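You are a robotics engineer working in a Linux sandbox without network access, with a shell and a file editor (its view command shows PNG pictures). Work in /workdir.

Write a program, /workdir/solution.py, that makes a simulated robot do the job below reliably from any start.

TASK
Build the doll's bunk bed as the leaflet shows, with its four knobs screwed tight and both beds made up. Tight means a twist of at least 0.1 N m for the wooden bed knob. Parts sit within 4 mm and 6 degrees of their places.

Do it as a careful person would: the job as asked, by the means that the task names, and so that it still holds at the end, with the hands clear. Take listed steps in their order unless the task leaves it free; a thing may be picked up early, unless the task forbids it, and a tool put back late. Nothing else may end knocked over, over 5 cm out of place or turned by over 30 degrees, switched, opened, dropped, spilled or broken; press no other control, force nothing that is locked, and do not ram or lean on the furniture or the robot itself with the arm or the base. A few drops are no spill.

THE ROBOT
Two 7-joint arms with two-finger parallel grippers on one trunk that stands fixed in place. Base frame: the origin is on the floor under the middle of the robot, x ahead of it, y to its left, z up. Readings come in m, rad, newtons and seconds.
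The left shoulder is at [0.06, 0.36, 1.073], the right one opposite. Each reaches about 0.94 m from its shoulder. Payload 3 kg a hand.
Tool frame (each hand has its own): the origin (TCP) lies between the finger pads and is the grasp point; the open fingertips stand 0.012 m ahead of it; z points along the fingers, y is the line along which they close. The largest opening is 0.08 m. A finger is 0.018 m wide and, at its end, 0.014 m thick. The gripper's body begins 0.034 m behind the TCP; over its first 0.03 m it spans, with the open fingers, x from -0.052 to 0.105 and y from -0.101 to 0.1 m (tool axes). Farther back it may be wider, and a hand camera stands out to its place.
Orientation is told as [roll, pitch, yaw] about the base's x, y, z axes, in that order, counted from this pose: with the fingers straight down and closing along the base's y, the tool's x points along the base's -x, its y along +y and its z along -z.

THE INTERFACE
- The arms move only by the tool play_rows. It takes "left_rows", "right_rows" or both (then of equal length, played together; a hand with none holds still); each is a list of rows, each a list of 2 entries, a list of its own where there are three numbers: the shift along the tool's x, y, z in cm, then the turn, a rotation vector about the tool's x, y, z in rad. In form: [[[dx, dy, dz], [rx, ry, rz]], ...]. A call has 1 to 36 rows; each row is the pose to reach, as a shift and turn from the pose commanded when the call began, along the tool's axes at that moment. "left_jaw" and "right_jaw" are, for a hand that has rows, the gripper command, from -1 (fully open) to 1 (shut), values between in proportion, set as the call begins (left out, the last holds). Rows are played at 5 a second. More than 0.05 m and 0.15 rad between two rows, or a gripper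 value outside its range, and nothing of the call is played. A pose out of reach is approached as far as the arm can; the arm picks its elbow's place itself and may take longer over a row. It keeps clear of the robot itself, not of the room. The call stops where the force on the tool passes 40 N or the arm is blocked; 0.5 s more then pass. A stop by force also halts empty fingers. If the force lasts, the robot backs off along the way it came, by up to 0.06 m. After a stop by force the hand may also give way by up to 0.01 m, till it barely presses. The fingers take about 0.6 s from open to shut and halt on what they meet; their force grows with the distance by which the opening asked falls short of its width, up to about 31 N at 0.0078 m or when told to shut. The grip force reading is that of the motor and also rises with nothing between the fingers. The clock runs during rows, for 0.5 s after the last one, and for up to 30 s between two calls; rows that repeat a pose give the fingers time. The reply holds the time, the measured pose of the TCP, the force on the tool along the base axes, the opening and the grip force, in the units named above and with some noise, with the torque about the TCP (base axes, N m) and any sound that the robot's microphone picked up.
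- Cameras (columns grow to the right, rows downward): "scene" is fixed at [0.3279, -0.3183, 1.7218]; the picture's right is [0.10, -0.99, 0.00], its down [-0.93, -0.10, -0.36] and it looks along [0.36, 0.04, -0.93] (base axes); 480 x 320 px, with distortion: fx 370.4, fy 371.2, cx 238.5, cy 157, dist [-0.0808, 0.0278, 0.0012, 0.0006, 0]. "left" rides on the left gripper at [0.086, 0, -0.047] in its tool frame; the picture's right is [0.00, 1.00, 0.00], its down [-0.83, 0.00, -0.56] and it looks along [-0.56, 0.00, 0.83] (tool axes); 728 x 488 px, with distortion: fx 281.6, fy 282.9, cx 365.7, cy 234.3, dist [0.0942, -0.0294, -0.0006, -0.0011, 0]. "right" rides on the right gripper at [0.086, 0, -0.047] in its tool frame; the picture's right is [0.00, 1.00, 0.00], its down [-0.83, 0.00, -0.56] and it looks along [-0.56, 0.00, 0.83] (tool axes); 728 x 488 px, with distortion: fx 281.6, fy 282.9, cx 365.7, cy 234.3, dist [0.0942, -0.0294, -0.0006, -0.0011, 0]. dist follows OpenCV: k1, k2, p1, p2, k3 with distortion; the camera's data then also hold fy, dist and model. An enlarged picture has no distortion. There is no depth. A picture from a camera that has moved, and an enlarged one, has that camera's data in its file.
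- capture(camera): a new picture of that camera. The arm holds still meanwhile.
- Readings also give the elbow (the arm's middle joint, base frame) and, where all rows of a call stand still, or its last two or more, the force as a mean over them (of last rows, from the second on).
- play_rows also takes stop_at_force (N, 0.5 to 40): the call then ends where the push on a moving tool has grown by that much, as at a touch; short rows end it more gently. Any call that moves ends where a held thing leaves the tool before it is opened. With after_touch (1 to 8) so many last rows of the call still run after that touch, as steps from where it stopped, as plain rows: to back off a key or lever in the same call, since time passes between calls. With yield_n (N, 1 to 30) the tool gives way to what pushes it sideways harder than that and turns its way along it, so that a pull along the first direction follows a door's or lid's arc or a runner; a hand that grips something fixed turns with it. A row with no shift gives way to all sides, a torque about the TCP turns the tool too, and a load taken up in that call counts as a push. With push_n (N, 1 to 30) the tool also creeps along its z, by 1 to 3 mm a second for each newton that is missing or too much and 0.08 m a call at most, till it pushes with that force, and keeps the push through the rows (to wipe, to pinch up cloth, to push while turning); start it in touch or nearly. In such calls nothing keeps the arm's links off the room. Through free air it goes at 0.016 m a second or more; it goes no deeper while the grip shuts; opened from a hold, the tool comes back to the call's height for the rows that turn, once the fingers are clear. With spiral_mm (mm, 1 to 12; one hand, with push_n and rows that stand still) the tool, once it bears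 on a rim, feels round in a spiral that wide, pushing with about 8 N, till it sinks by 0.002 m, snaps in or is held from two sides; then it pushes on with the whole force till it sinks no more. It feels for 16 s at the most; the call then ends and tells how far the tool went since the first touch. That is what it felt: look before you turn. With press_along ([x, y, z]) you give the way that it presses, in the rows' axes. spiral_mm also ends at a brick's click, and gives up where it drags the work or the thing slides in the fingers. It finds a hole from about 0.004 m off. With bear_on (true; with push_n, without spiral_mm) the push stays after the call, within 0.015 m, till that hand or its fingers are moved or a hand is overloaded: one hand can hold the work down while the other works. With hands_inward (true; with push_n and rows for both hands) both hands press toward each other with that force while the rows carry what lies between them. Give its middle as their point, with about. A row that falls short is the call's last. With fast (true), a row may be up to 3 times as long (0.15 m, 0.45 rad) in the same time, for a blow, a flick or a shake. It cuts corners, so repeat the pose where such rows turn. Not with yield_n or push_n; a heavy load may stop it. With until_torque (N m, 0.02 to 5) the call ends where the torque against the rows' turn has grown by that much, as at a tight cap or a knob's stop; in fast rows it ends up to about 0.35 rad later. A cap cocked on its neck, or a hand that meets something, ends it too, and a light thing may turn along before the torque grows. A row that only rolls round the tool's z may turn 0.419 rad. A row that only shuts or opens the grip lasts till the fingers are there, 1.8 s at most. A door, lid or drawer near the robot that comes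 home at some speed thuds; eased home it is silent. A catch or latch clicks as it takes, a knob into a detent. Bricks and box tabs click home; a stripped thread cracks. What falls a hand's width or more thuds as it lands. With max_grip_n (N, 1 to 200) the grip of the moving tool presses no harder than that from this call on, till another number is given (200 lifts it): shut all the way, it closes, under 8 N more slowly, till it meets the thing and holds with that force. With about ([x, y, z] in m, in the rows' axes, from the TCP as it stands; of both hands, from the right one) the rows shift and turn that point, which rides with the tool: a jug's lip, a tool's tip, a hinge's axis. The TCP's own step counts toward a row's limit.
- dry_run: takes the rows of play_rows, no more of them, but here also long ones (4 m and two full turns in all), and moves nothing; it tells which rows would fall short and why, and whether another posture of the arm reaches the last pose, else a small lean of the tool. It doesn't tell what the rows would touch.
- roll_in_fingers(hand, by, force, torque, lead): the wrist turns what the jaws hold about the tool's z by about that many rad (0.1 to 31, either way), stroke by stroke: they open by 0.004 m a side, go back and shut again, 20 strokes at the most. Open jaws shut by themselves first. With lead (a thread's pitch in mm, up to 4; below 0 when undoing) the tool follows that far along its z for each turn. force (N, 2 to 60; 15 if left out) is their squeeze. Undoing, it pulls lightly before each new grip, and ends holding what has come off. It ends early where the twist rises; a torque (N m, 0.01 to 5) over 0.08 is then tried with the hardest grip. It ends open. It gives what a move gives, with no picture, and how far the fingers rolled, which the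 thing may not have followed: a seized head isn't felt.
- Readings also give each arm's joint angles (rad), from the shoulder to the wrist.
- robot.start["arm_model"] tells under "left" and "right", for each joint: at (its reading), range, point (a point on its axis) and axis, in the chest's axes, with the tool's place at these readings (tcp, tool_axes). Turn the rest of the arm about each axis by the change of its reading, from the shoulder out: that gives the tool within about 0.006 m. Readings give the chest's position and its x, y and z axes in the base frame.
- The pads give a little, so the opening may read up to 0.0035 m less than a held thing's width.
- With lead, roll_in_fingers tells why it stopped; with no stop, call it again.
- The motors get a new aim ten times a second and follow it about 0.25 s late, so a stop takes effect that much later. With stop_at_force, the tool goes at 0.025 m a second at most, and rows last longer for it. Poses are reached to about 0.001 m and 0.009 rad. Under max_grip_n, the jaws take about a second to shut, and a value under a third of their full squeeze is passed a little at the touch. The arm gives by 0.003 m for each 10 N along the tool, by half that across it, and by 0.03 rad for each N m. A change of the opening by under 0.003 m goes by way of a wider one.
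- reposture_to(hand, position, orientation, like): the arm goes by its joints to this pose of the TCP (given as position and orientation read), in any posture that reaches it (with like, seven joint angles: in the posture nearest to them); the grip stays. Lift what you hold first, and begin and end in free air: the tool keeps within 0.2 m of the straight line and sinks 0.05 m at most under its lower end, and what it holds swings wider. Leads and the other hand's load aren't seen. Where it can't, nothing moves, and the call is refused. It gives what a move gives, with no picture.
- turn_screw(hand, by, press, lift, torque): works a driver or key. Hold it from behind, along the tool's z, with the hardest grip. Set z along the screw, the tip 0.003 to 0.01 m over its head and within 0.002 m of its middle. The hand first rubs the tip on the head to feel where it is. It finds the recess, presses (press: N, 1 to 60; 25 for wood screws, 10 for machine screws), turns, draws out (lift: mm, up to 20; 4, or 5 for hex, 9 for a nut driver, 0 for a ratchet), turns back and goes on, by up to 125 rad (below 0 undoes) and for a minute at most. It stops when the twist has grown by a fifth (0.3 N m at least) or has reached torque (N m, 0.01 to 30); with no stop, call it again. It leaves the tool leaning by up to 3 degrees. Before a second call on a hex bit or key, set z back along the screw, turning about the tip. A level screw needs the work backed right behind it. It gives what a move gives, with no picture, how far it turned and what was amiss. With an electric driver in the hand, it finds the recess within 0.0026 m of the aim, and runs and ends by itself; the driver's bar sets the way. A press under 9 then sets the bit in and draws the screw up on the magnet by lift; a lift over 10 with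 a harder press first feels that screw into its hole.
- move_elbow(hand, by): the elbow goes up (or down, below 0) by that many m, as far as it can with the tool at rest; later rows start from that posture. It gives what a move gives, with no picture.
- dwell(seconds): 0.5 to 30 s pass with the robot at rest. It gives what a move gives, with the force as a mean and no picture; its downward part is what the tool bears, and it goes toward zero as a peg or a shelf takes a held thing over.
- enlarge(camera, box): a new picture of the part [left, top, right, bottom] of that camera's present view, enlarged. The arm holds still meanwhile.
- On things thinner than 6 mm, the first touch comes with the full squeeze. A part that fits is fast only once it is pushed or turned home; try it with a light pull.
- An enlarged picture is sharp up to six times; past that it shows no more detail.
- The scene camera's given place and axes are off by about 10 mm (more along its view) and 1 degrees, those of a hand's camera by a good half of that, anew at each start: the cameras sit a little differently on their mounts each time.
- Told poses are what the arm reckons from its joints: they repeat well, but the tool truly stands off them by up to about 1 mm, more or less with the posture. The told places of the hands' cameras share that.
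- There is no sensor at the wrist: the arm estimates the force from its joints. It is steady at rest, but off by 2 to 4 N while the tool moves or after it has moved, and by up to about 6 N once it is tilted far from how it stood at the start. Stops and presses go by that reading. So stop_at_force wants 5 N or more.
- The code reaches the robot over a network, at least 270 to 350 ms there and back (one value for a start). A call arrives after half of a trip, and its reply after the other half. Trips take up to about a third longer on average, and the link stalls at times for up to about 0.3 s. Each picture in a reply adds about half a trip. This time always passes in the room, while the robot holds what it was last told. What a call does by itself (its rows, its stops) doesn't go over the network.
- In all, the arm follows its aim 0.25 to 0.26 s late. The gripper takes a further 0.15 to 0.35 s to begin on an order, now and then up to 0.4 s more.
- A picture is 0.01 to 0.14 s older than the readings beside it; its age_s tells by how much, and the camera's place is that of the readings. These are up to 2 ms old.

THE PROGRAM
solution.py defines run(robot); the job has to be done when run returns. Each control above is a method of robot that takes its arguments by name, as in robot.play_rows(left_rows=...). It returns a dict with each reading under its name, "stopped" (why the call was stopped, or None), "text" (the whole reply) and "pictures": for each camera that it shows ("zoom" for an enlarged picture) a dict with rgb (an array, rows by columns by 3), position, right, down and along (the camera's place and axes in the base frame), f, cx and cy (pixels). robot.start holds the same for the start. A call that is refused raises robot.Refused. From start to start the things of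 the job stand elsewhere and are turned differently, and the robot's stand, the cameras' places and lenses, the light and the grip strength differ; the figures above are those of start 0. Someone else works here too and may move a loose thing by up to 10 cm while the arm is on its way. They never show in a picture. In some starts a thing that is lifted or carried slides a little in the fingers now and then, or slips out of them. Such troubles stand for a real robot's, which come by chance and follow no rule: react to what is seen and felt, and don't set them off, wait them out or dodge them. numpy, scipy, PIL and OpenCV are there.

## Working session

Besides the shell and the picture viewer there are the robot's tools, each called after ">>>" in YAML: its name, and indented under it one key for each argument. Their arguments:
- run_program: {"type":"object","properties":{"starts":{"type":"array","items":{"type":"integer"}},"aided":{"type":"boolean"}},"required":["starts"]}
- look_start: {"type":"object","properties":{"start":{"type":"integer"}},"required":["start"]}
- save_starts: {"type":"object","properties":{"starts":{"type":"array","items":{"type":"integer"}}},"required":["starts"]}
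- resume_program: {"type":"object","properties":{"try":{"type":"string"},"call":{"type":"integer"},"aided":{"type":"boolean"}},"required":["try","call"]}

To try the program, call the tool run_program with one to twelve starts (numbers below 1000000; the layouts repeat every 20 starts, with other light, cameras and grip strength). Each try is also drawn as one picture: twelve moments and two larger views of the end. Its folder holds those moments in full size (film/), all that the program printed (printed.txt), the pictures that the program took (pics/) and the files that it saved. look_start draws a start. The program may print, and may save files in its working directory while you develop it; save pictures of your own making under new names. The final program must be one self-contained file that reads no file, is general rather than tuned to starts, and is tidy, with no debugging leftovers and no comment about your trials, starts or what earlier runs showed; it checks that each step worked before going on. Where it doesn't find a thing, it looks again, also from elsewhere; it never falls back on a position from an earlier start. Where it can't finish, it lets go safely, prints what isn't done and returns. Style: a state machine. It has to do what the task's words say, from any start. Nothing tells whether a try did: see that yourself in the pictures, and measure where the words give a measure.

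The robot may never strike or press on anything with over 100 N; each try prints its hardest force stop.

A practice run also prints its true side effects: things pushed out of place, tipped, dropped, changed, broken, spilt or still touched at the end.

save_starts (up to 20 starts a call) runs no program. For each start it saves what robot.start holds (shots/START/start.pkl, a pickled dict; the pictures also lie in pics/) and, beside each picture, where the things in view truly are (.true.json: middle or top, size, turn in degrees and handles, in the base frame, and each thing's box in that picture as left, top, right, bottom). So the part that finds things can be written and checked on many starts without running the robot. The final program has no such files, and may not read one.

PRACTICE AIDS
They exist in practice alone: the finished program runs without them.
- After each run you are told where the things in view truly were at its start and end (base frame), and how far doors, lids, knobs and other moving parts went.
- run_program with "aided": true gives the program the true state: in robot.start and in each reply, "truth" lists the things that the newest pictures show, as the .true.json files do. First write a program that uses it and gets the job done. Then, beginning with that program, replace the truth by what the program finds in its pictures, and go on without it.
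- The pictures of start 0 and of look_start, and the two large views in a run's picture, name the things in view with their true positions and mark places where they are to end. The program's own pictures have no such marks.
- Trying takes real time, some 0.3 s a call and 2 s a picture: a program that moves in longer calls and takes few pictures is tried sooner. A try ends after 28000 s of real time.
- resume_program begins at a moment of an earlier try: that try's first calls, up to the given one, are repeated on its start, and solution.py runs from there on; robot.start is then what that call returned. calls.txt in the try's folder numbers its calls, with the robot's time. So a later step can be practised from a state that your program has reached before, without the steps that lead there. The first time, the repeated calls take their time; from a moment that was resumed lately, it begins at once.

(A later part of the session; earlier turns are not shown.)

```bash
cd /workdir; cat src/a_*.py src/b_*.py
```

```text
"""Builds the doll's bunk bed with a two-armed robot.

Lengths are in mm and poses are 4 x 4 matrices in the robot's base frame, unless said otherwise.
The bed's own x runs from the head end to the foot end, its y from the front to the back.
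"""
import itertools
from dataclasses import dataclass

import cv2
import numpy as np
from scipy.optimize import least_squares
from scipy.spatial import ConvexHull
from scipy.spatial.transform import Rotation


# ---------------------------------------------------------------- poses

def shift(x=0.0, y=0.0, z=0.0):
    pose = np.eye(4)
    pose[:3, 3] = x, y, z
    return pose


def turn(x=0.0, y=0.0, z=0.0):
    """The pose that turns by a rotation vector given in degrees."""
    pose = np.eye(4)
    pose[:3, :3] = Rotation.from_rotvec([x, y, z], degrees=True).as_matrix()
    return pose


def nudge(step):
    """The pose for a shift and a rotation vector in degrees, six numbers in all."""
    return shift(*step[:3]) @ turn(*step[3:])


def inverse(pose):
    return np.linalg.inv(pose)


def place(pose, points):
    return np.asarray(points, float) @ pose[:3, :3].T + pose[:3, 3]


def unit(vectors):
    return vectors / np.maximum(np.linalg.norm(vectors, axis=-1, keepdims=True), 1e-9)


def rotation_vector(pose):
    return Rotation.from_matrix(pose[:3, :3]).as_rotvec(degrees=True)


def difference(a, b):
    """The distance and the angle between two poses."""
    step = inverse(a) @ b
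    return np.linalg.norm(step[:3, 3]), np.linalg.norm(rotation_vector(step))


def heading(vector):
    return np.degrees(np.arctan2(vector[1], vector[0]))


def raised(pose, height):
    return shift(z=height) @ pose


def lean(pose):
    """How far a pose's z axis is from the vertical, in degrees."""
    return np.degrees(np.arccos(min(abs(pose[2, 2]), 1.0)))


# ---------------------------------------------------------------- shapes of the parts

GREEN, WHITE, WOOD, HOLE, METAL, CLOTH, BLUE, PURPLE, ROBOT, UNKNOWN = range(10)


class Shape:
    """A convex piece of one colour."""

    def __init__(self, colour, corners):
        hull = ConvexHull(corners)
        self.colour = colour
        self.corners = hull.points[hull.vertices]
        self.planes = np.unique(hull.equations.round(4), axis=0)
        self.triangles = hull.points[hull.simplices]

    def surface(self, spacing):
        points = []
        for a, b, c in self.triangles:
            a, b, c = min(((a, b, c), (b, c, a), (c, a, b)), key=lambda t: np.linalg.norm(t[1] - t[2]))
            s, t = (np.linspace(0, 1, int(np.linalg.norm(e) / spacing) + 2) for e in (b - a, c - b))
            points.append((a + s[:, None, None] * (b - a + t[None, :, None] * (c - b))).reshape(-1, 3))
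        return np.vstack(points)


def box(colour, x, y, z):
    return Shape(colour, list(itertools.product(x, y, z)))


def block(colour, x, y, length, width, z):
    return box(colour, (x - length / 2, x + length / 2), (y - width / 2, y + width / 2), z)


def hole(x, y, width, z):
    return block(HOLE, x, y, width, width, (z - 0.5, z + 0.05))


def turned(colour, profile, x=0.0, y=0.0):
    angles = np.linspace(0, 2 * np.pi, 16, endpoint=False)
    return Shape(colour, [(x + r * np.cos(a), y + r * np.sin(a), z) for r, z in profile for a in angles])


def cushion(colour, size, radius):
    core = np.array(size) / 2 - radius
    bulges = unit(np.array([d for d in itertools.product((0, 1), repeat=3) if any(d)], float))
    signs = np.array(list(itertools.product((-1, 1), repeat=3)))
    return Shape(colour, (signs[:, None] * (core + radius * bulges)).reshape(-1, 3) + (0, 0, size[2] / 2))


class Model:
    """A rigid set of shapes; its origin is in the middle of its foot."""

    def __init__(self, shapes, twins=()):
        self.shapes = shapes
        self.twins = [np.eye(4), *twins]
        self.colours = np.array([s.colour for s in shapes])
        self.planes = np.vstack([s.planes for s in shapes])
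        self.first_plane = np.cumsum([0] + [len(s.planes) for s in shapes[:-1]])
        self.corners = np.vstack([s.corners for s in shapes])
        self.middle = (self.corners.min(0) + self.corners.max(0)) / 2
        self.radius = np.linalg.norm(self.corners - self.middle, axis=1).max()
        self._points = None

    @property
    def points(self):
        """Points spread over the surface, for clearance checks."""
        if self._points is None:
            points = np.vstack([s.surface(3.0) for s in self.shapes])
            self._points = points[np.unique(np.round(points / 2.5), axis=0, return_index=True)[1]]
        return self._points

    def resting(self, orientation):
        """The pose with this orientation in which it touches the level z = 0, its middle over the origin."""
        x, y, _ = place(orientation, self.middle)
        return shift(-x, -y, -place(orientation, self.corners)[:, 2].min()) @ orientation

    def cast(self, origins, rays, margin=0.0):
        """For each ray the distance to the first shape that it meets (inf for none) and that shape's number."""
        slope = rays @ self.planes[:, :3].T
        slope[np.abs(slope) < 1e-9] = 1e-9
        reach = -(origins @ self.planes[:, :3].T + self.planes[:, 3] - margin) / slope
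        enter = np.maximum.reduceat(np.where(slope < 0, reach, -np.inf), self.first_plane, axis=1)
        leave = np.minimum.reduceat(np.where(slope > 0, reach, np.inf), self.first_plane, axis=1)
        distance = np.where((enter < leave) & (leave > 0), enter, np.inf)
        return distance.min(1), distance.argmin(1)


CORNERS = [(89, 38), (-89, 38), (89, -38), (-89, -38)]
HALF_TURN = [turn(z=180)]
QUARTER_TURNS = [turn(z=a) for a in (90, 180, 270)]


def frame_shapes(height, rail_z, socket):
    rails = (rail_z, rail_z + 16)
    shapes = [block(WHITE, x, y, 16, 16, (0, height)) for x, y in CORNERS]
    shapes += [hole(x, y, socket, height) for x, y in CORNERS]
    shapes += [block(WHITE, 0, y, 162, 10, rails) for y in (-35, 35)]
    shapes += [block(WHITE, x, 0, 10, 60, rails) for x in (-86, 86)]
    shapes += [block(HOLE, 20.7 * i, 0, 4.2, 60, (rail_z + 4.7, rail_z + 5.05)) for i in range(-3, 4)]
    return shapes + [block(WOOD, 0, 0, 162, 60, (rail_z, rail_z + 5))]


def ladder_shapes():
    shapes = [block(WHITE, 0, -5, 24, 5, (top - 5, top)) for top in range(27, 128, 25)]
    for x in (-15, 15):
        shapes += [block(WHITE, x, -5, 6, 6, (0, 131)), block(WHITE, x, 0, 6, 16, (131, 137)),
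                   turned(WOOD, [(2, 123), (2, 131)], x, 5)]
    return shapes


def guard_rail_shapes():
    shapes = [block(WHITE, 0, 0, 86, 7, (26, 37))]
    for x in (-35, 35):
        shapes += [block(WHITE, x, 0, 8, 7, (10, 26)), turned(WOOD, [(2, 0), (2, 10)], x)]
    return shapes


class Thing:
    """A model at a pose."""

    def __init__(self, model, pose, kind=None):
        self.model, self.pose, self.kind = model, pose, kind
        self.holder = None

    @property
    def corners(self):
        return place(self.pose, self.model.corners)


def merged(things, origin):
    """One model of several things, as they stand relative to a pose."""
    return Model([Shape(shape.colour, place(inverse(origin) @ thing.pose, shape.corners))
                  for thing in things for shape in thing.model.shapes])


@dataclass(eq=False)
class Kind:
    """A kind of part, and how it is handled."""
    name: str
    model: Model
    grips: list                     # (point, closing axis, width), the best first
    slack: tuple = (20, 12)         # by how much the fingers stand wider than that: to take it, to let it go
    squeeze: float = 200            # N
    fall: float = 0                 # how far short of its place it may be let go, where the fingers have no room
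    holder: Model = None            # the fixed block that it stands in at first ...
    in_holder: float = 0            # ... and how high
    lookalike: np.ndarray = None    # a half turn that only details tell apart
    tilts: tuple = ((0, 0),)        # the turns about x and y with which it can lie on a level

    @property
    def rests(self):
        return [self.model.resting(turn(*tilt)) for tilt in self.tilts]


X, Y, Z = np.eye(3)
BOX_TILTS = (0, 0), (0, 90), (90, 0)


def pillow(name, colour):
    grips = [((0, 0, z), axis, width) for z in (15, 8) for axis, width in ((Y, 44), (X, 28))]
    return Kind(name, Model([cushion(colour, (28, 44, 16), 5)], HALF_TURN), grips, squeeze=6, tilts=BOX_TILTS)


BOARD = Kind("board", Model([block(GREEN, 0, 0, 760, 320, (-9, 0))]), [])
BOARD_HALF = BOARD.model.corners.max(0)[:2]
LOWER_FRAME = Kind("lower frame", Model(frame_shapes(40, 16, 8.6), HALF_TURN), [])
UPPER_FRAME = Kind("upper frame", Model(frame_shapes(16, 0, 8) + [hole(x, -35, 5, 16) for x in (-59, 11, 38, 68)]),
                   [((x, y, 18.5), Y, 10) for y in (-35, 35) for x in (0, -12, 12, -24, 24, -40, 40)],
                   slack=(16, 14), lookalike=turn(z=180))
MATTRESS = Kind("mattress", Model([cushion(CLOTH, (158, 56, 22), 3.5)], HALF_TURN),
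                [((x, 0, z), Y, 56) for x in (0, -20, 20, -45, 45, -65, 65) for z in (18, 11, 4)]
                + [((x, 0, 11), Z, 22) for x in (-65, 65)],
                slack=(22, 12), squeeze=10, fall=4.5, tilts=BOX_TILTS)
BLUE_PILLOW, PURPLE_PILLOW = pillow("blue pillow", BLUE), pillow("purple pillow", PURPLE)
POST = Kind("post", Model([block(WOOD, 0, 0, 8, 8, (0, 15)), block(WHITE, 0, 0, 14, 14, (15, 90)),
                           turned(METAL, [(3, 90), (3, 112), (1.5, 114)])], QUARTER_TURNS),
            [((0, 0, z), axis, 14) for z in (85, 70, 55) for axis in (X, Y)],
            holder=Model([block(WOOD, 0, 0, 24, 24, (0, 17))]), in_holder=2, tilts=((0, 90),))
KNOB = Kind("knob", Model([turned(WOOD, [(11.1, 0), (11.2, 13), (10.4, 16), (8, 18.8), (4, 20.4)])],
                          [turn(z=a) for a in range(30, 360, 30)]),
            [((0, 0, 15.5), turn(z=a)[:3, 0], 22) for a in range(0, 180, 30)] + [((0, 0, 8), Y, 22)],
            slack=(18, 10), tilts=((0, 0), (0, 90), (0, 180)))
LADDER = Kind("ladder", Model(ladder_shapes()),
              [((x, y, z), X, 6) for y, z in ((-9, 139), (-6, 133), (-4, 134), (4, 134)) for x in (-15, 15)]
              + [((0, -5, 75), X, 36)],
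              slack=(9, 8), holder=Model([block(WOOD, 0, -5, 48, 17, (0, 27))]), lookalike=shift(y=-10) @ turn(z=180),
              tilts=((90, 0), (-85.6, 0)))
GUARD_RAIL = Kind("guard rail", Model(guard_rail_shapes(), HALF_TURN),
                  [((0, 0, 37), Y, 7), *[((x, y, 21), X, 8) for x in (-35, 35) for y in (-2, 2)], ((0, 0, 31.5), Z, 11)],
                  slack=(16, 9), holder=Model([block(WOOD, 0, 0, 90, 16, (0, 12))]), in_holder=2, tilts=((90, 0),))


@dataclass(eq=False)
class Step:
    """One step of the leaflet: a part goes to a place on a frame, and slides into it by depth."""
    kind: Kind
    base: Kind
    place: np.ndarray
    depth: float = 0
    pegged: bool = False
    stand_off: float = 0    # how far behind its place it is first held, so that the camera sees past it


LEAFLET = [
    Step(MATTRESS, LOWER_FRAME, shift(0, 0, 21), 11, stand_off=-45),
    Step(BLUE_PILLOW, LOWER_FRAME, shift(-58, 0, 43)),
    *[Step(POST, LOWER_FRAME, shift(x, y, 25), 15, True) for x, y in CORNERS],
    Step(UPPER_FRAME, LOWER_FRAME, shift(0, 0, 115), 24, True, stand_off=45),
    *[Step(KNOB, UPPER_FRAME, shift(x, y, 23), 1) for x, y in sorted(CORNERS)],
    Step(MATTRESS, UPPER_FRAME, shift(0, 0, 5), 11, stand_off=-45),
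    Step(PURPLE_PILLOW, UPPER_FRAME, shift(-58, 0, 27)),
    Step(LADDER, UPPER_FRAME, shift(53, -40, -115), 8, True, stand_off=-35),
    Step(GUARD_RAIL, UPPER_FRAME, shift(-24, -35, 6), 10, True, stand_off=-35),
]


# ---------------------------------------------------------------- shape of a hand, in its tool frame

def finger_shapes(opening):
    shapes = []
    for side in (-1, 1):
        tip, knuckle, root = ([(x, side * (opening / 2 + y), z) for x in (-half, half) for y in span]
                              for half, span, z in ((9, (0, 14), 12), (10, (0, 18), -10), (11, (3, 30), -36)))
        shapes += [Shape(ROBOT, tip + knuckle), Shape(ROBOT, knuckle + root)]
    return shapes


PALM = Shape(ROBOT, [(x, y, z) for half, z in ((22, -32), (36, -48), (36, -110))
                     for x in (-half, half) for y in (-104, 104)])
HAND_BODY = Model([PALM, box(ROBOT, (-56, 80), (-22, 22), (-100, -54)), box(ROBOT, (74, 114), (-24, 24), (-80, -36)),
                   turned(ROBOT, [(92, -108), (92, -140), (55, -250)])])
FINGER_POINTS = np.vstack([shape.surface(2.5) for shape in finger_shapes(0)[2:]])
BODY_POINTS = np.vstack([shape.surface(9.0) for shape in HAND_BODY.shapes])
# the forearm's end, with its x towards the elbow and its z along the tool
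WRIST_POINTS = Shape(ROBOT, [(88 + x + 60 * np.cos(a), y, 60 * np.sin(a) - 207) for x in (-20, 20) for y in (-60, 135)
                             for a in np.radians(range(0, 360, 30))]).surface(12.0)


def hand_points(opening):
    finger = FINGER_POINTS + (0, opening / 2, 0)
    return np.vstack([finger, finger * (1, -1, 1), BODY_POINTS])


# ---------------------------------------------------------------- colours

# log(red / green) and log(blue / green) of the board, white paint, bare wood and the two pillows
CHROMAS = np.array([(-0.35, -0.24), (0.04, -0.07), (0.22, -0.37), (-0.36, 0.40), (0.19, 0.21)], np.float32)
# how far each of those five speaks for each colour of a shape
SHOWS_AS = np.zeros((UNKNOWN + 1, 5), np.float32)
SHOWS_AS[[GREEN, WHITE, WOOD, BLUE, PURPLE], range(5)] = 1
SHOWS_AS[[BLUE, PURPLE], WHITE] = 0.3
SHOWS_AS[METAL] = 0.3, 1, 0.3, 0.3, 0.3
SHOWS_AS[CLOTH] = 0, 1, 0.4, 1, 0.7
SHOWS_AS[[HOLE, ROBOT, UNKNOWN]] = 1


def chroma(rgb):
    return np.log((rgb[..., ::2] + 3) / (rgb[..., 1:2] + 3))


def colour_odds(rgb):
    """For each pixel the likelihood of the five chromas; dark pixels are less certain."""
    spread = 0.09 ** 2 + (3.5 / (rgb.mean(-1, keepdims=True) + 3)) ** 2
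    odds = np.exp(-((chroma(rgb)[..., None, :] - CHROMAS) ** 2).sum(-1) / (2 * spread))
    return odds / (odds.sum(-1, keepdims=True) + 0.01)


def white_balance(rgb):
    """The gains that give the board its own colour, or None where too little of it shows."""
    pixels = rgb[::4, ::4].reshape(-1, 3)
    cast = chroma(pixels[pixels[:, 1] > 40]) - CHROMAS[GREEN]
    green = np.linalg.norm(cast, axis=1) < 0.18
    if green.sum() < 0.03 * len(pixels):
        return None
    red, blue = np.exp(-np.median(cast[green], axis=0))
    return np.array([red, 1, blue], np.float32)


# ---------------------------------------------------------------- pictures

class View:
    """A picture without distortion or colour cast, the camera's pose, and what of the robot stands in it."""

    def __init__(self, picture, correction=np.eye(4), gains=1.0, screens=()):
        rgb = np.ascontiguousarray(picture["rgb"])
        lens = np.array([[picture["f"], 0, picture["cx"]], [0, picture.get("fy", picture["f"]), picture["cy"]],
                         [0, 0, 1]], float)
< truncated lines 357-399 >
...], self.rays(pixels)
        distance = np.full(len(rays), np.inf)
        owner, colour = np.full(len(rays), -1), np.full(len(rays), UNKNOWN)
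        for number, thing in enumerate([*things, *self.screens]):
            towards = place(thing.pose, thing.model.middle) - eye
            near = np.flatnonzero(np.linalg.norm(np.cross(rays, towards), axis=1) < thing.model.radius)
            if len(near):
                reach, shape = thing.model.cast(place(inverse(thing.pose), eye), rays[near] @ thing.pose[:3, :3])
                first = reach < distance[near]
                near = near[first]
                distance[near], owner[near], colour[near] = reach[first], number, thing.model.colours[shape[first]]
        return distance, owner, colour

    def free_of(self, things):
        """A mask of the pixels that none of these things, nor the robot, covers."""
        mask = np.ones(self.size[::-1], np.float32)
        for thing in [*things, *self.screens]:
            for shape in thing.model.shapes:
                pixels, depth = self.project(place(thing.pose, shape.corners))
                if depth.min() > 1:
                    cv2.fillConvexPoly(mask, cv2.convexHull(pixels.clip(-2e4, 2e4).astype(np.int32)), 0)
        return mask


def resample(image, pixels):
    return cv2.remap(image, pixels.clip(-9, 9999).astype(np.float32), None, cv2.INTER_LINEAR)


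# ---------------------------------------------------------------- fitting a model to the edges in a picture

def outline(view, scene, things, spacing=5.0):
    """Points on the borders of things that should show as a change of colour.

    Returns the points, their outward normals in the picture, and the colours inside and outside.
    """
    samples = []
    for thing in things:
        for shape in thing.model.shapes:
            corners = place(thing.pose, shape.corners)
            pixels, depth = view.project(corners)
            if depth.min() < 15:
                continue
            start = cv2.convexHull(pixels.astype(np.float32), returnPoints=False).ravel()
            end = np.roll(start, -1)
            lengths = np.linalg.norm(pixels[end] - pixels[start], axis=1)
            along = np.arange(spacing / 2, lengths.sum(), spacing)
            side = np.searchsorted(np.cumsum(lengths), along)
            a, b = start[side], end[side]
            share = 1 - (np.cumsum(lengths)[side] - along) / lengths[side]
            share = share / depth[b] / ((1 - share) / depth[a] + share / depth[b])
            normals = unit(pixels[b] - pixels[a])[:, ::-1] * (1, -1)
            samples.append(np.column_stack([corners[a] + share[:, None] * (corners[b] - corners[a]), normals,
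                                            np.tile((shape.colour, scene.index(thing)), (len(a), 1))]))
    samples = np.vstack(samples) if samples else np.zeros((0, 7))
    samples = samples[view.holds(view.project(samples[:, :3])[0], 5)]
    points, normals, (colour, owner) = samples[:, :3], samples[:, 3:5], samples[:, 5:].T.astype(int)
    pixels = view.project(points)[0]
    _, inner_owner, inner = view.first_hits(pixels - 1.2 * normals, scene)
    outer, beyond = (view.first_hits(pixels + k * normals, scene)[2] for k in (1.2, 3.5))
    keep = (inner_owner == owner) & (inner == colour) & (outer == beyond) & ~np.isin(outer, (ROBOT, HOLE))
    keep &= outer != colour
    return points[keep], normals[keep], inner[keep], outer[keep]


def match_edges(view, points, normals, inner, outer, reach):
    """Seeks the likeliest edge within reach of each outline point.

    Returns its offset in pixels, the trust in it, and whether the colours at the point speak against an edge there.
    """
    pixels, depth = view.project(points)
    spread = np.clip(reach * view.focus[0] / depth, 1.5, 24)[:, None]
    steps = np.arange(-int(2 * spread.max()) - 5, int(2 * spread.max()) + 6)
    line = pixels[:, None] + steps[None, :, None] * normals[:, None]
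    sideways = normals[:, None, ::-1] * (1.5, -1.5)
    rgb = sum(resample(view.rgb, line + k * sideways) for k in (-1, 0, 1)) / 3
    odds = colour_odds(rgb)
    like_inner, like_outer = (np.einsum("nsk,nk->ns", odds, SHOWS_AS[c]) for c in (inner, outer))
    like_outer = np.where((outer == UNKNOWN)[:, None], 1 - 0.6 * like_inner, like_outer)
    light = rgb.mean(-1)

    def at(values, offset):
        return values[:, 4 + offset:len(steps) - 4 + offset]

    def side(values, sign):
        return (at(values, 2 * sign) + at(values, 3 * sign)) / 2

    before, jump, after = (np.linalg.norm(at(rgb, k + 1) - at(rgb, k - 1), axis=-1) for k in (-1, 0, 1))
    agrees = np.where((inner == HOLE)[:, None], side(light, -1) < 0.85 * side(light, 1), side(like_inner, -1))
    trust = agrees * side(like_outer, 1) * jump / (jump + 3 + 0.04 * at(light, 0))
    denied = np.minimum(agrees, side(like_outer, 1))[:, len(steps) // 2 - 4] < 0.1
    trust *= (jump >= before) & (jump > after) & at(view.holds(line), 0)
    best = (trust * np.exp(-0.5 * (steps[4:-4] / spread) ** 2)).argmax(1)
    before, jump, after, trust = (v[np.arange(len(best)), best] for v in (before, jump, after, trust))
    offset = steps[4:-4][best] + np.clip((after - before) / (2 * (2 * jump - before - after) + 1e-6), -0.5, 0.5)
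    return offset, trust, denied


ON_A_LEVEL = (20, 20, 0, 0, 0, 10)
ANYWHERE = (20, 20, 20, 10, 10, 10)


def fit(views, scene, things, freedom=ON_A_LEVEL, reach=3.0, pivot=None):
    """Moves things, as one body, onto their edges in the views.

    freedom is how far they may be off, along and about the pivot's axes (mm and degrees; by default the base's
    axes at the first thing). Returns the share of the expected outline that was found, a half if none is in view.
    """
    scene = scene + [thing for thing in things if thing not in scene]
    pivot = shift(*things[0].pose[:3, 3]) if pivot is None else pivot
    held_at = [inverse(pivot) @ thing.pose for thing in things]
    freedom, step, support = np.array(freedom, float), np.zeros(6), 0.5
    for reach in np.geomspace(reach, 0.4, 5):
        moved, rows = pivot @ nudge(step), []
        for view in views:
            points, normals, inner, outer = outline(view, scene, things)
            if len(points) < 5:
                continue
            offset, trust, denied = match_edges(view, points, normals, inner, outer, reach)
            pixels, depth = view.project(points)
            across = np.column_stack([normals, -(normals * (pixels - view.centre) / view.focus).sum(1)])
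            pixel_size = depth / view.focus[0] / np.linalg.norm(across, axis=1)
            across = unit(across) @ view.pose[:3, :3].T
            lever = np.radians(np.cross(points - moved[:3, 3], across))
            rows.append(np.column_stack([across @ pivot[:3, :3], lever @ pivot[:3, :3], offset * pixel_size,
                                         trust, np.hypot(0.5 * pixel_size, 0.2), denied]))
        if not rows:
            break
        rows = np.vstack(rows)
        slopes, (gap, trust, noise, denied) = rows[:, :6] * freedom, rows[:, 6:].T
        change = np.zeros(6)
        for tolerance in np.geomspace(reach, reach / 4, 4):
            weight = trust / (3 * noise) ** 2 / (1 + ((gap - slopes @ change) / (tolerance + noise)) ** 2) ** 2
            change = np.linalg.solve(slopes.T @ (weight[:, None] * slopes) + np.eye(6),
                                     slopes.T @ (weight * gap) - step / np.maximum(freedom, 1e-9))
        step = step + change * freedom
        found = (trust > 0.2) & (np.abs(gap - slopes @ change) < 3 * noise)
        support = (np.where(found, 1, 0.6 * (1 - denied)).sum() + 2) / (len(gap) + 4)
        for thing, local in zip(things, held_at):
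            thing.pose = pivot @ nudge(step) @ local
    return support


# ---------------------------------------------------------------- searching for a model

CELL = 2.0
FRINGE = 60


class Plan:
    """The views as seen from above, level by level, over a rectangle about a level pose."""

    def __init__(self, views, pose, half_size, known=()):
        self.views, self.pose = views, pose
        cells = [int(half / CELL) + FRINGE for half in half_size]
        self.grid = np.stack(np.meshgrid(*(CELL * np.arange(-n, n + 1) for n in cells)), -1)
        self.masks = [view.free_of(known) for view in views]
        self.layers = {}

    def layer(self, height, colour, absent):
        """How well the views agree that this colour is, or that it is not, at each place of a level."""
        key = height, colour
        if key not in self.layers:
            points = place(self.pose, np.dstack([self.grid, np.full(self.grid.shape[:2], height)]))
            likes, seen = [], []
            for view, mask in zip(self.views, self.masks):
                pixels = view.project(points)[0]
                seen.append(resample(mask, pixels))
                likes.append(resample(view.odds @ SHOWS_AS[colour], pixels))
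            likes, seen = np.array(likes), np.array(seen)
            present = ((likes * seen).sum(0) + 0.004) / (seen.sum(0) + 0.01)
            self.layers[key] = present, np.maximum((1 - likes) * seen, 0.5 * (1 - seen)).max(0)
        return self.layers[key][absent]


def template(model, rest):
    """Groups of points that should, and that should not, show a colour where the model rests like this."""
    def from_above(points):
        origins = place(inverse(rest), np.column_stack([points[:, :2], np.full(len(points), 500)]))
        distance, shape = model.cast(origins, np.tile(-rest[2, :3], (len(points), 1)))
        return 500 - distance, np.where(np.isfinite(distance), model.colours[shape], UNKNOWN)

    def few(points, count):
        return points[np.random.default_rng(0).permutation(len(points))[:count]]

    groups = []
    for colour in sorted(set(model.colours) - {HOLE, METAL}):
        inside = [s.surface(4.0) + 1.5 * unit(s.corners.mean(0) - s.surface(4.0)) for s in model.shapes
                  if s.colour == colour]
        inside = few(place(rest, np.vstack(inside)), 4000)
        inside = inside[np.unique(np.round(inside / 4), axis=0, return_index=True)[1]]
        inside = inside[from_above(inside)[1] == colour]
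        if len(inside) < 20:
            continue
        groups.append((few(inside, 70), colour, False))
        around = inside + 7 * np.column_stack([unit(np.random.default_rng(1).normal(size=(len(inside), 2))),
                                               np.zeros(len(inside))])
        beside = [from_above(around + (x, y, 0))[1] != colour for x in (-2, 2) for y in (-2, 2)]
        groups.append((few(around[np.all(beside, axis=0)], 50), colour, True))
    return groups


def search(plan, model, rest=np.eye(4), headings=(0, 360), count=4):
    """The best few poses of a model on the plan, as (score, pose)."""
    groups = template(model, rest)
    extent = max(np.linalg.norm(points[:, :2], axis=1).max() for points, _, _ in groups)
    grid = plan.grid[FRINGE:-FRINGE, FRINGE:-FRINGE]
    rows, columns = grid.shape[:2]
    best, best_heading = np.zeros((rows, columns), np.float32), np.zeros((rows, columns))
    for angle in np.arange(*headings, np.degrees(4.0 / extent)):
        score = np.ones((rows, columns), np.float32)
        for points, colour, absent in groups:
            total = np.zeros((rows, columns), np.float32)
            for x, y, z in place(turn(z=angle), points):
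                i, j = FRINGE + round(y / CELL), FRINGE + round(x / CELL)
                total += plan.layer(5 * round(z / 5), colour, absent)[i:i + rows, j:j + columns]
            score *= total / len(points)
        best_heading[score > best] = angle
        best = np.maximum(best, score)
    found = []
    for _ in range(count):
        i, j = np.unravel_index(best.argmax(), best.shape)
        found.append((float(best[i, j]) ** (2 / len(groups)),
                      plan.pose @ shift(*grid[i, j]) @ turn(z=best_heading[i, j]) @ rest))
        cv2.circle(best, (int(j), int(i)), int(np.clip(extent, 14, 24) / CELL), 0, -1)
    return found


def best_match(views, scene, model, plan, rest=np.eye(4), headings=(0, 360), freedom=ON_A_LEVEL):
    """The pose on the plan at which both colours and edges fit a model best, as (quality, support, pose)."""
    matches = []
    for score, pose in search(plan, model, rest, headings):
        thing = Thing(model, pose)
        support = fit(views, scene, [thing], freedom, reach=4)
        matches.append((score * support, support, thing.pose))
    return max(matches, key=lambda match: match[0])


def search_board(views):
    """The rough pose of the green board, its x along its length and its y away from the robot; and a score."""
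    cell = 15.0
    grid = np.stack(np.meshgrid(np.arange(0, 1300, cell), np.arange(-1000, 1000, cell)), -1)
    offsets = np.stack(np.meshgrid(*[np.arange(-35, 36) * cell] * 2), -1)
    kernels = []
    for angle in range(-90, 90, 5):
        beyond = (np.abs(offsets @ turn(z=angle)[:2, :2]) - BOARD_HALF).max(-1)
        kernels.append((angle, (beyond < 0).astype(np.float32), ((beyond > 15) & (beyond < 100)).astype(np.float32)))
    best = (-np.inf, None)
    for height in range(500, 1000, 15):
        points = np.dstack([grid, np.full(grid.shape[:2], height)])
        green, seen = 0, 0
        for view in views:
            pixels = view.project(points)[0]
            green = green + resample(view.odds[..., GREEN] * (view.rgb[..., 1] > 25), pixels)
            seen = seen + view.holds(pixels).astype(np.float32)
        for angle, inside, around in kernels:
            score = (cv2.filter2D(green - 0.1 * seen, -1, inside, borderType=cv2.BORDER_CONSTANT)
                     - 2 * cv2.filter2D(green, -1, around, borderType=cv2.BORDER_CONSTANT)) / inside.sum()
            i, j = np.unravel_index(score.argmax(), score.shape)
            if score[i, j] > best[0]:
                best = score[i, j], shift(*grid[i, j], height) @ turn(z=angle)
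    score, pose = best
    return score, pose if pose[:2, 1] @ pose[:2, 3] > 0 else pose @ turn(z=180)


def calibrate(sightings, frame_pose):
    """The camera's true place on its mount, and the pose of the lower frame that it saw.

    Each sighting is a view and the pose that the frame seemed to have in it.
    """
    marks = np.array([(x, y, z) for x, y in CORNERS for z in (20, 40)], float)
    seen = [place(inverse(view.pose) @ pose, marks) for view, pose in sightings]

    def unpack(x):
        return nudge(x[:6]), frame_pose @ shift(*x[6:9]) @ turn(z=x[9])

    def misfit(x):
        correction, pose = unpack(x)
        errors = [x[:6] / (8, 8, 8, 0.8, 0.8, 0.8) / 4]
        for (view, _), there in zip(sightings, seen):
            here = place(inverse(view.told @ correction) @ pose, marks)
            errors.append(200 * (unit(here) - unit(there)).ravel())
        return np.concatenate(errors)

    result = least_squares(misfit, np.zeros(10), loss="soft_l1")
    return *unpack(result.x), np.sqrt(np.mean(result.fun[6:] ** 2))
```

```bash
cd /workdir; sed -n 40,92p src/b_vision.py; cat src/c_arms.py
```

```text
class View:
    """A picture without distortion or colour cast, the camera's pose, and what of the robot stands in it."""

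    def __init__(self, picture, correction=np.eye(4), gains=1.0, screens=()):
        rgb = np.ascontiguousarray(picture["rgb"])
        lens = np.array([[picture["f"], 0, picture["cx"]], [0, picture.get("fy", picture["f"]), picture["cy"]],
                         [0, 0, 1]], float)
        self.raw_lens = lens, np.array(picture.get("dist", np.zeros(5)), float)
        if "dist" in picture:
            lens = cv2.getOptimalNewCameraMatrix(*self.raw_lens, rgb.shape[1::-1], 0)[0]
            rgb = cv2.undistort(rgb, *self.raw_lens, None, lens)
        self.focus, self.centre = lens.diagonal()[:2], lens[:2, 2]
        rgb = cv2.GaussianBlur(rgb.astype(np.float32), (0, 0), 0.7)
        own_gains = white_balance(rgb)
        self.gains = gains if own_gains is None else own_gains
        self.rgb = rgb * self.gains
        self.size = np.array(rgb.shape[1::-1])
        self.told = shift(*(1000 * np.array(picture["position"])))
        axes = np.column_stack([picture["right"], picture["down"], picture["along"]])
        self.told[:3, :3] = Rotation.from_matrix(axes).as_matrix()
        self.pose = self.told @ correction
        self.screens = list(screens)
        self._odds = None

    @property
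    def odds(self):
        if self._odds is None:
            self._odds = colour_odds(self.rgb)
        return self._odds

    def project(self, points):
        """The pixels of points, and their depths."""
        local = place(inverse(self.pose), points)
        return local[..., :2] / np.maximum(local[..., 2:], 1e-3) * self.focus + self.centre, local[..., 2]

    def raw_pixels(self, points):
        """The pixels of points in the picture as it came."""
        rays = self.rays(self.project(points)[0].clip(0, self.size)) @ self.pose[:3, :3]
        return cv2.projectPoints(rays, np.zeros(3), np.zeros(3), *self.raw_lens)[0].reshape(-1, 2)

    def rays(self, pixels):
        local = np.column_stack([(pixels - self.centre) / self.focus, np.ones(len(pixels))])
        return unit(local @ self.pose[:3, :3].T)

    def holds(self, pixels, margin=3):
        return ((pixels > margin) & (pixels < self.size - 1 - margin)).all(-1)

    def first_hits(self, pixels, things):
        """What the pixels should show: the distance, the thing's number (-1 for none) and the colour."""
        eye, rays = self.pose[:3, 3], self.rays(pixels)
        distance = np.full(len(rays), np.inf)
        owner, colour = np.full(len(rays), -1), np.full(len(rays), UNKNOWN)
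        for number, thing in enumerate([*things, *self.screens]):


# ---------------------------------------------------------------- the arms

DOWN = turn(y=180)
CAMERA_AT, CAMERA_PITCH = np.array([86.0, 0, -47]), 34.2
WRIST_RANGE = 150
REACH = 708
PITCHES = range(-66, 67, 6)
THREAD_PITCH = 1.0


class Trouble(Exception):
    """A step did not work out."""


def tool_pose(position, yaw, pitch=0.0, roll=0.0):
    """At yaw 0 the camera is on the -x side of the fingers; a pitch above 0 raises that side."""
    return shift(*position) @ turn(z=yaw) @ turn(x=roll) @ turn(y=pitch) @ DOWN


def looking_at(target, distance, yaw, slope):
    """The tool pose whose camera looks at target from a distance, heading yaw and down by slope."""
    pose = tool_pose((0, 0, 0), yaw, slope - 90 + CAMERA_PITCH)
    camera = place(turn(z=yaw) @ turn(y=slope), (-distance, 0, 0)) + target
    return shift(*(camera - place(pose, CAMERA_AT))) @ pose


class Arm:
    def __init__(self, robot, side, readings):
        self.robot, self.side, self.readings = robot, side, readings
        first_joint = readings["arm_model"][side]["point"][0]
        self.shoulder = 1000 * (np.array(readings["chest position"]) + first_joint @ np.array(readings["chest axes"]))
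        self.outward = 1 if side == "left" else -1
        self.correction, self.gains = np.eye(4), 1.0

    @property
    def pose(self):
        pose = shift(*(1000 * np.array(self.readings[self.side + "_position"])))
        pose[:3, :3] = Rotation.from_euler("xyz", self.readings[self.side + "_orientation"]).as_matrix()
        return pose @ DOWN

    @property
    def opening(self):
        return 1000 * self.readings[self.side + "_gripper_width"]

    def holds(self, width):
        return self.opening > width - 3.5 and self.readings[self.side + "_finger_force"] > 1.5

    def call(self, control, **arguments):
        try:
            reply = getattr(self.robot, control)(**arguments)
        except self.robot.Refused as refusal:
            raise Trouble(f"{control} was refused: {refusal}") from refusal
        if self.side + "_position" in reply:
            self.readings.update(reply)
        return reply

    # -- where the tool can go

    def attitude(self, pose):
        """The tool's lean as a level rotation vector, its yaw, and the wrist's turn from the middle of its range."""
        axis = np.cross(-Z, pose[:3, 2])
        leaning = unit(axis) * np.degrees(np.arctan2(np.linalg.norm(axis), -pose[2, 2]))
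        middle = heading(pose[:3, 3] - self.shoulder) - 45 * self.outward
        wrist = (heading(-(turn(*-leaning) @ pose)[:3, 0]) - middle + 180) % 360 - 180
        return leaning, middle + wrist, wrist

    def upright(self, position, wrist):
        """The pose with the fingers straight down and the wrist at a given turn."""
        return tool_pose(position, heading(position - self.shoulder) - 45 * self.outward + wrist)

    def reaches(self, pose):
        flange = place(pose, (0, 0, -207)) - self.shoulder
        along = flange @ pose[:3, 2]
        stretch = np.hypot(np.sqrt(flange @ flange - along ** 2) - 88, along)
        return 230 < stretch < REACH and abs(self.attitude(pose)[2]) <= WRIST_RANGE + 1

    def clearance(self, relief, pose, points, wide=False):
        """How far the wrist and these points of the tool are above the relief."""
        towards = heading(place(inverse(pose), self.shoulder))
        return relief.gap(pose, np.vstack([points, place(turn(z=towards), WRIST_POINTS)]), wide)

    def path(self, start, goal, stride=40.0):
        """Poses from start to goal that turn the wrist the way it can go."""
        a, b = (np.r_[pose[:3, 3], leaning, yaw] for pose in (start, goal) for leaning, yaw, _ in [self.attitude(pose)])
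        swing = np.linalg.norm(b[3:6] - a[3:6]) + abs(b[6] - a[6])
        count = int(max(np.linalg.norm(b[:3] - a[:3]) / stride, swing / 8)) + 1
        return [nudge(c[:6]) @ turn(z=c[6]) @ DOWN for c in np.linspace(a, b, count + 1)[1:]]

    # -- moving

    def play(self, rows, opening=None, **options):
        """Plays rows of shifts (mm) and turns (degrees) in the tool's axes; returns why they stopped, if they did."""
        options[self.side + "_rows"] = [[[v / 10 for v in row[:3]], np.radians(row[3:]).tolist()]
                                        for row in np.array(rows, float).tolist()]
        if opening is not None:
            options[self.side + "_jaw"] = float(np.clip(1 - opening / 40, -1, 1))
        return self.call("play_rows", **options)["stopped"]

    def follow(self, poses, **options):
        while poses:
            rows = []
            for pose in poses[:36]:
                step = inverse(self.pose) @ pose
                rows.append([*step[:3, 3], *rotation_vector(step)])
                if np.linalg.norm(rows[-1][3:]) > 150:
                    break
            stopped = self.play(rows, **options)
            if stopped:
                return stopped
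            poses = poses[len(rows):]
            if poses:
                poses = self.path(self.pose, poses[0]) + poses[1:]
        return None

    def move(self, *waypoints, stride=40.0, **options):
        """Goes through free air."""
        poses, start = [], self.pose
        for goal in waypoints:
            if max(difference(start, goal)) > 1 or goal is waypoints[-1]:
                poses += poses[-1:] + self.path(start, goal, stride)
                start = goal
        stopped = self.follow(poses, **options)
        if not stopped and max(difference(self.pose, waypoints[-1])) > 3:
            stopped = self.follow(self.path(self.pose, waypoints[-1], stride))
        distance, angle = difference(self.pose, waypoints[-1])
        if stopped or distance > 5 or angle > 4:
            raise Trouble(f"the {self.side} hand did not arrive: {stopped or 'it fell short'}")

    def feel_to(self, *waypoints, force=8.0):
        """Goes slowly, and returns whether it met something."""
        poses = [pose for start, goal in zip([self.pose, *waypoints], waypoints) for pose in self.path(start, goal, 4.0)]
        return bool(self.follow(poses, stop_at_force=force))

    def press(self, force, rows=3, **options):
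        return self.play(np.zeros((rows, 6)), push_n=force, press_along=(-self.pose[2, :3]).tolist(), **options)

    def set_fingers(self, opening, **options):
        self.play(np.zeros((1, 6)), opening, **options)

    def roll(self, angle, sink=0.0, stride=23.5, wait=0, lift=0.0, **options):
        """Waits some rows for the fingers, then lifts, and rolls about the tool's z (clockwise from above)."""
        shares = np.linspace(0, 1, int(abs(angle) / stride) + 2)[0 if lift else 1:]
        rows = np.outer(shares, (0, 0, sink, 0, 0, angle)) - (0, 0, lift, 0, 0, 0)
        return self.play(np.vstack([np.zeros((wait, 6)), rows]), **options)

    # -- looking

    def look(self):
        return self.view(self.call("capture", camera=self.side)["pictures"][self.side])

    def zoom(self, wide, points):
        """An enlarged picture of the part of a wide one where these points lie."""
        pixels = wide.raw_pixels(points).clip(0, wide.size)
        size = np.clip((np.ptp(pixels, axis=0) / wide.size).max() * 1.1, 1 / 5, 0.8) * wide.size
        corner = ((pixels.min(0) + pixels.max(0) - size) / 2).clip(0, wide.size - size)
        box = [int(v) for v in (*corner, *(corner + size))]
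        return self.view(self.call("enlarge", camera=self.side, box=box)["pictures"]["zoom"])

    def view(self, picture):
        view = View(picture, self.correction, self.gains, [Thing(Model(finger_shapes(self.opening)), self.pose)])
        self.gains = view.gains
        return view


class Relief:
    """The heights of things above the board, cell by cell; the leaflet leans behind its far edge."""

    HALF = np.array([700, 500])

    def __init__(self, board, things):
        self.frame = inverse(board.pose)
        behind = np.arange(2 * self.HALF[1]) - self.HALF[1] - BOARD_HALF[1] - 10
        self.heights = np.tile(np.clip(behind * 4.0, -9, 260)[:, None], 2 * self.HALF[0]).astype(np.float32)
        solids = [place(self.frame @ thing.pose, shape.corners) for thing in [board, *things]
                  for shape in thing.model.shapes]
        leaflet = self.heights.copy()
        for corners in sorted(solids, key=lambda c: c[:, 2].max()):
            rim = cv2.convexHull(np.round(corners[:, :2] + self.HALF).astype(np.int32))
            cv2.fillConvexPoly(self.heights, rim, float(corners[:, 2].max()))
        self.wide = np.maximum(cv2.dilate(self.heights - np.maximum(leaflet, 0), np.ones((25, 25))), leaflet)

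    def gap(self, pose, points, wide=False):
        """How far points at a pose are above what is under them, or with wide, under and near them."""
        local = place(self.frame @ pose, points)
        x, y = (np.round(local[:, :2]).astype(int) + self.HALF).clip(0, 2 * self.HALF - 1).T
        return (local[:, 2] - (self.wide if wide else self.heights)[y, x]).min()

    def free_places(self, count):
        """The places on the board that have the most room about them."""
        room = cv2.distanceTransform((self.heights < 1).astype(np.uint8), cv2.DIST_L2, 3)
        y, x = np.indices(room.shape) - self.HALF[::-1, None, None]
        room = np.minimum(room, 2 * np.minimum(BOARD_HALF[0] - np.abs(x), BOARD_HALF[1] - np.abs(y)))
        for _ in range(count):
            i = np.unravel_index(room.argmax(), room.shape)
            yield inverse(self.frame) @ shift(x[i], y[i])
            room[np.hypot(x - x[i], y - y[i]) < 70] = 0

    def set_downs(self, kind):
        """The poses in which a part could lie on the board by itself."""
        for spot, rest, angle in itertools.product(self.free_places(5), kind.rests, range(0, 360, 45)):
            pose = spot @ turn(z=angle) @ rest
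            on_board = np.abs(place(self.frame @ pose, kind.model.corners)[:, :2]) < BOARD_HALF + 5
            if on_board.all() and self.gap(pose, kind.model.points, wide=True) > -1:
                yield pose


# ---------------------------------------------------------------- planning how to take a part

BACK_OFF = shift(z=-12)
FINGER_GAP = 1.5


@dataclass
class Move:
    """How a part gets from where it is to a goal in one grip."""
    hold: np.ndarray        # the tool's pose in the part's frame
    point: np.ndarray       # the point of the part that lies between the pads
    width: float
    twin: np.ndarray        # the one of its like orientations that it ends in
    opening: float = 0      # with which the fingers go round it


def moves_in_reach(arm, kind, start, goal, upright):
    """The grips that the arm reaches at both ends of a move, the least awkward first."""
    options = []
    for rank, (point, axis, width) in enumerate(kind.grips):
        for closing, pitch in itertools.product(np.outer((1, -1), start[:3, :3] @ axis), [0] if upright else PITCHES):
            if abs(closing[2]) > 0.6:
                break
            pick = tool_pose(place(start, point), heading(closing) - 90, pitch, np.degrees(np.arcsin(closing[2])))
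            hold = inverse(start) @ pick
            for twin in kind.model.twins:
                put = goal @ twin @ hold
                if put[2, 2] > -0.38 or abs(put[2, 1]) > 0.3 or upright and lean(put) > 3:
                    continue
                wrists = np.array([arm.attitude(pose)[2] for pose in (pick, put)])
                cost = (pitch ** 2 + lean(put) ** 2) / 300 + 0.2 * rank + (wrists[0] / 130) ** 4
                if upright:
                    cost += abs(wrists[1] - WRIST_RANGE) / 5 + abs(wrists[0] - wrists[1]) / 100
                else:
                    cost += (wrists[1] / 130) ** 4 + difference(start, goal @ twin)[1] / 30
                options.append((cost, pick, put, Move(hold, np.array(point, float), width, twin)))
    for _, pick, put, move in sorted(options, key=lambda option: option[0]):
        if all(map(arm.reaches, (pick, put, raised(pick, 70), raised(put, 50)))):
            yield move


def comes_free(model, pose, hold, points):
    """Whether the open hand can draw back from a part and then rise, without touching it."""
    back = model.cast(place(hold, points), np.tile(-hold[:3, 2], (len(points), 1)), 0.7)[0]
    up = model.cast(place(hold @ BACK_OFF, points), np.tile(pose[2, :3], (len(points), 1)), 0.7)[0]
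    return back.min() > -BACK_OFF[2, 3] and np.isinf(up).all()


def plan_move(arm, relief, kind, start, goal, upright=False):
    """The best move for which the hand has room, if need be with the fingers less wide open; or None."""
    for slack in (kind.slack[0], 6):
        for move in moves_in_reach(arm, kind, start, goal, upright):
            move.opening = move.width + slack
            ends = ((start, hand_points(move.opening), FINGER_GAP),
                    (goal @ move.twin, hand_points(move.width + kind.slack[1]), FINGER_GAP - kind.fall))
            for pose, points, gap in ends:
                lift = max(0, gap - arm.clearance(relief, pose @ move.hold, points))
                move.hold = shift(*(lift * pose[2, :3])) @ move.hold
            x, _, z = place(inverse(move.hold), move.point)
            if abs(x) < 8.5 and -8.5 < z < 8.5 and all(
                    arm.clearance(relief, pose @ move.hold @ back, points) > gap - 0.5
                    and comes_free(kind.model, pose, move.hold, points)
                    for pose, points, gap in ends for back in (np.eye(4), BACK_OFF)):
                return move
    return None


def plan_set_down(arm, relief, kind, start, aside):
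    """A move to a pose on the board, and where it ends: a squat part may be let go leaning, to settle by itself."""
    squat = np.ptp(place(aside, kind.model.corners)[:, 2]) < 1.2 * np.ptp(kind.model.corners, axis=0).min()
    middle = place(aside, kind.model.middle)[:2]
    for tip in [(0, 0)] + [(0, 25), (0, -25), (25, 0)] * int(squat and kind.model.radius < 30):
        end = shift(*middle, inverse(relief.frame)[2, 3]) @ kind.model.resting(shift(*-aside[:3, 3]) @ aside @ turn(*tip))
        move = plan_move(arm, relief, kind, start, end)
        if move:
            return move, end
    return None


def plan_route(arm, relief, kind, start, goal, upright):
    """The first move on the way to a goal, and where it ends: at the goal, or on the board for a new grip."""
    move = plan_move(arm, relief, kind, start, goal, upright)
    if move:
        return move, goal
    if not plan_move(arm, relief, kind, start, start):
        return None
    asides, nearer = list(relief.set_downs(kind)), []
    for stage in range(3):
        targets, nearer = nearer[::len(nearer) // 6 + 1], []
        for aside in asides:
            if (any(plan_set_down(arm, relief, kind, aside, target) for target in targets) if stage
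                    else plan_move(arm, relief, kind, aside, goal, upright)):
                first = plan_set_down(arm, relief, kind, start, aside)
                if first:
                    return first
                nearer.append(aside)
    return None
```

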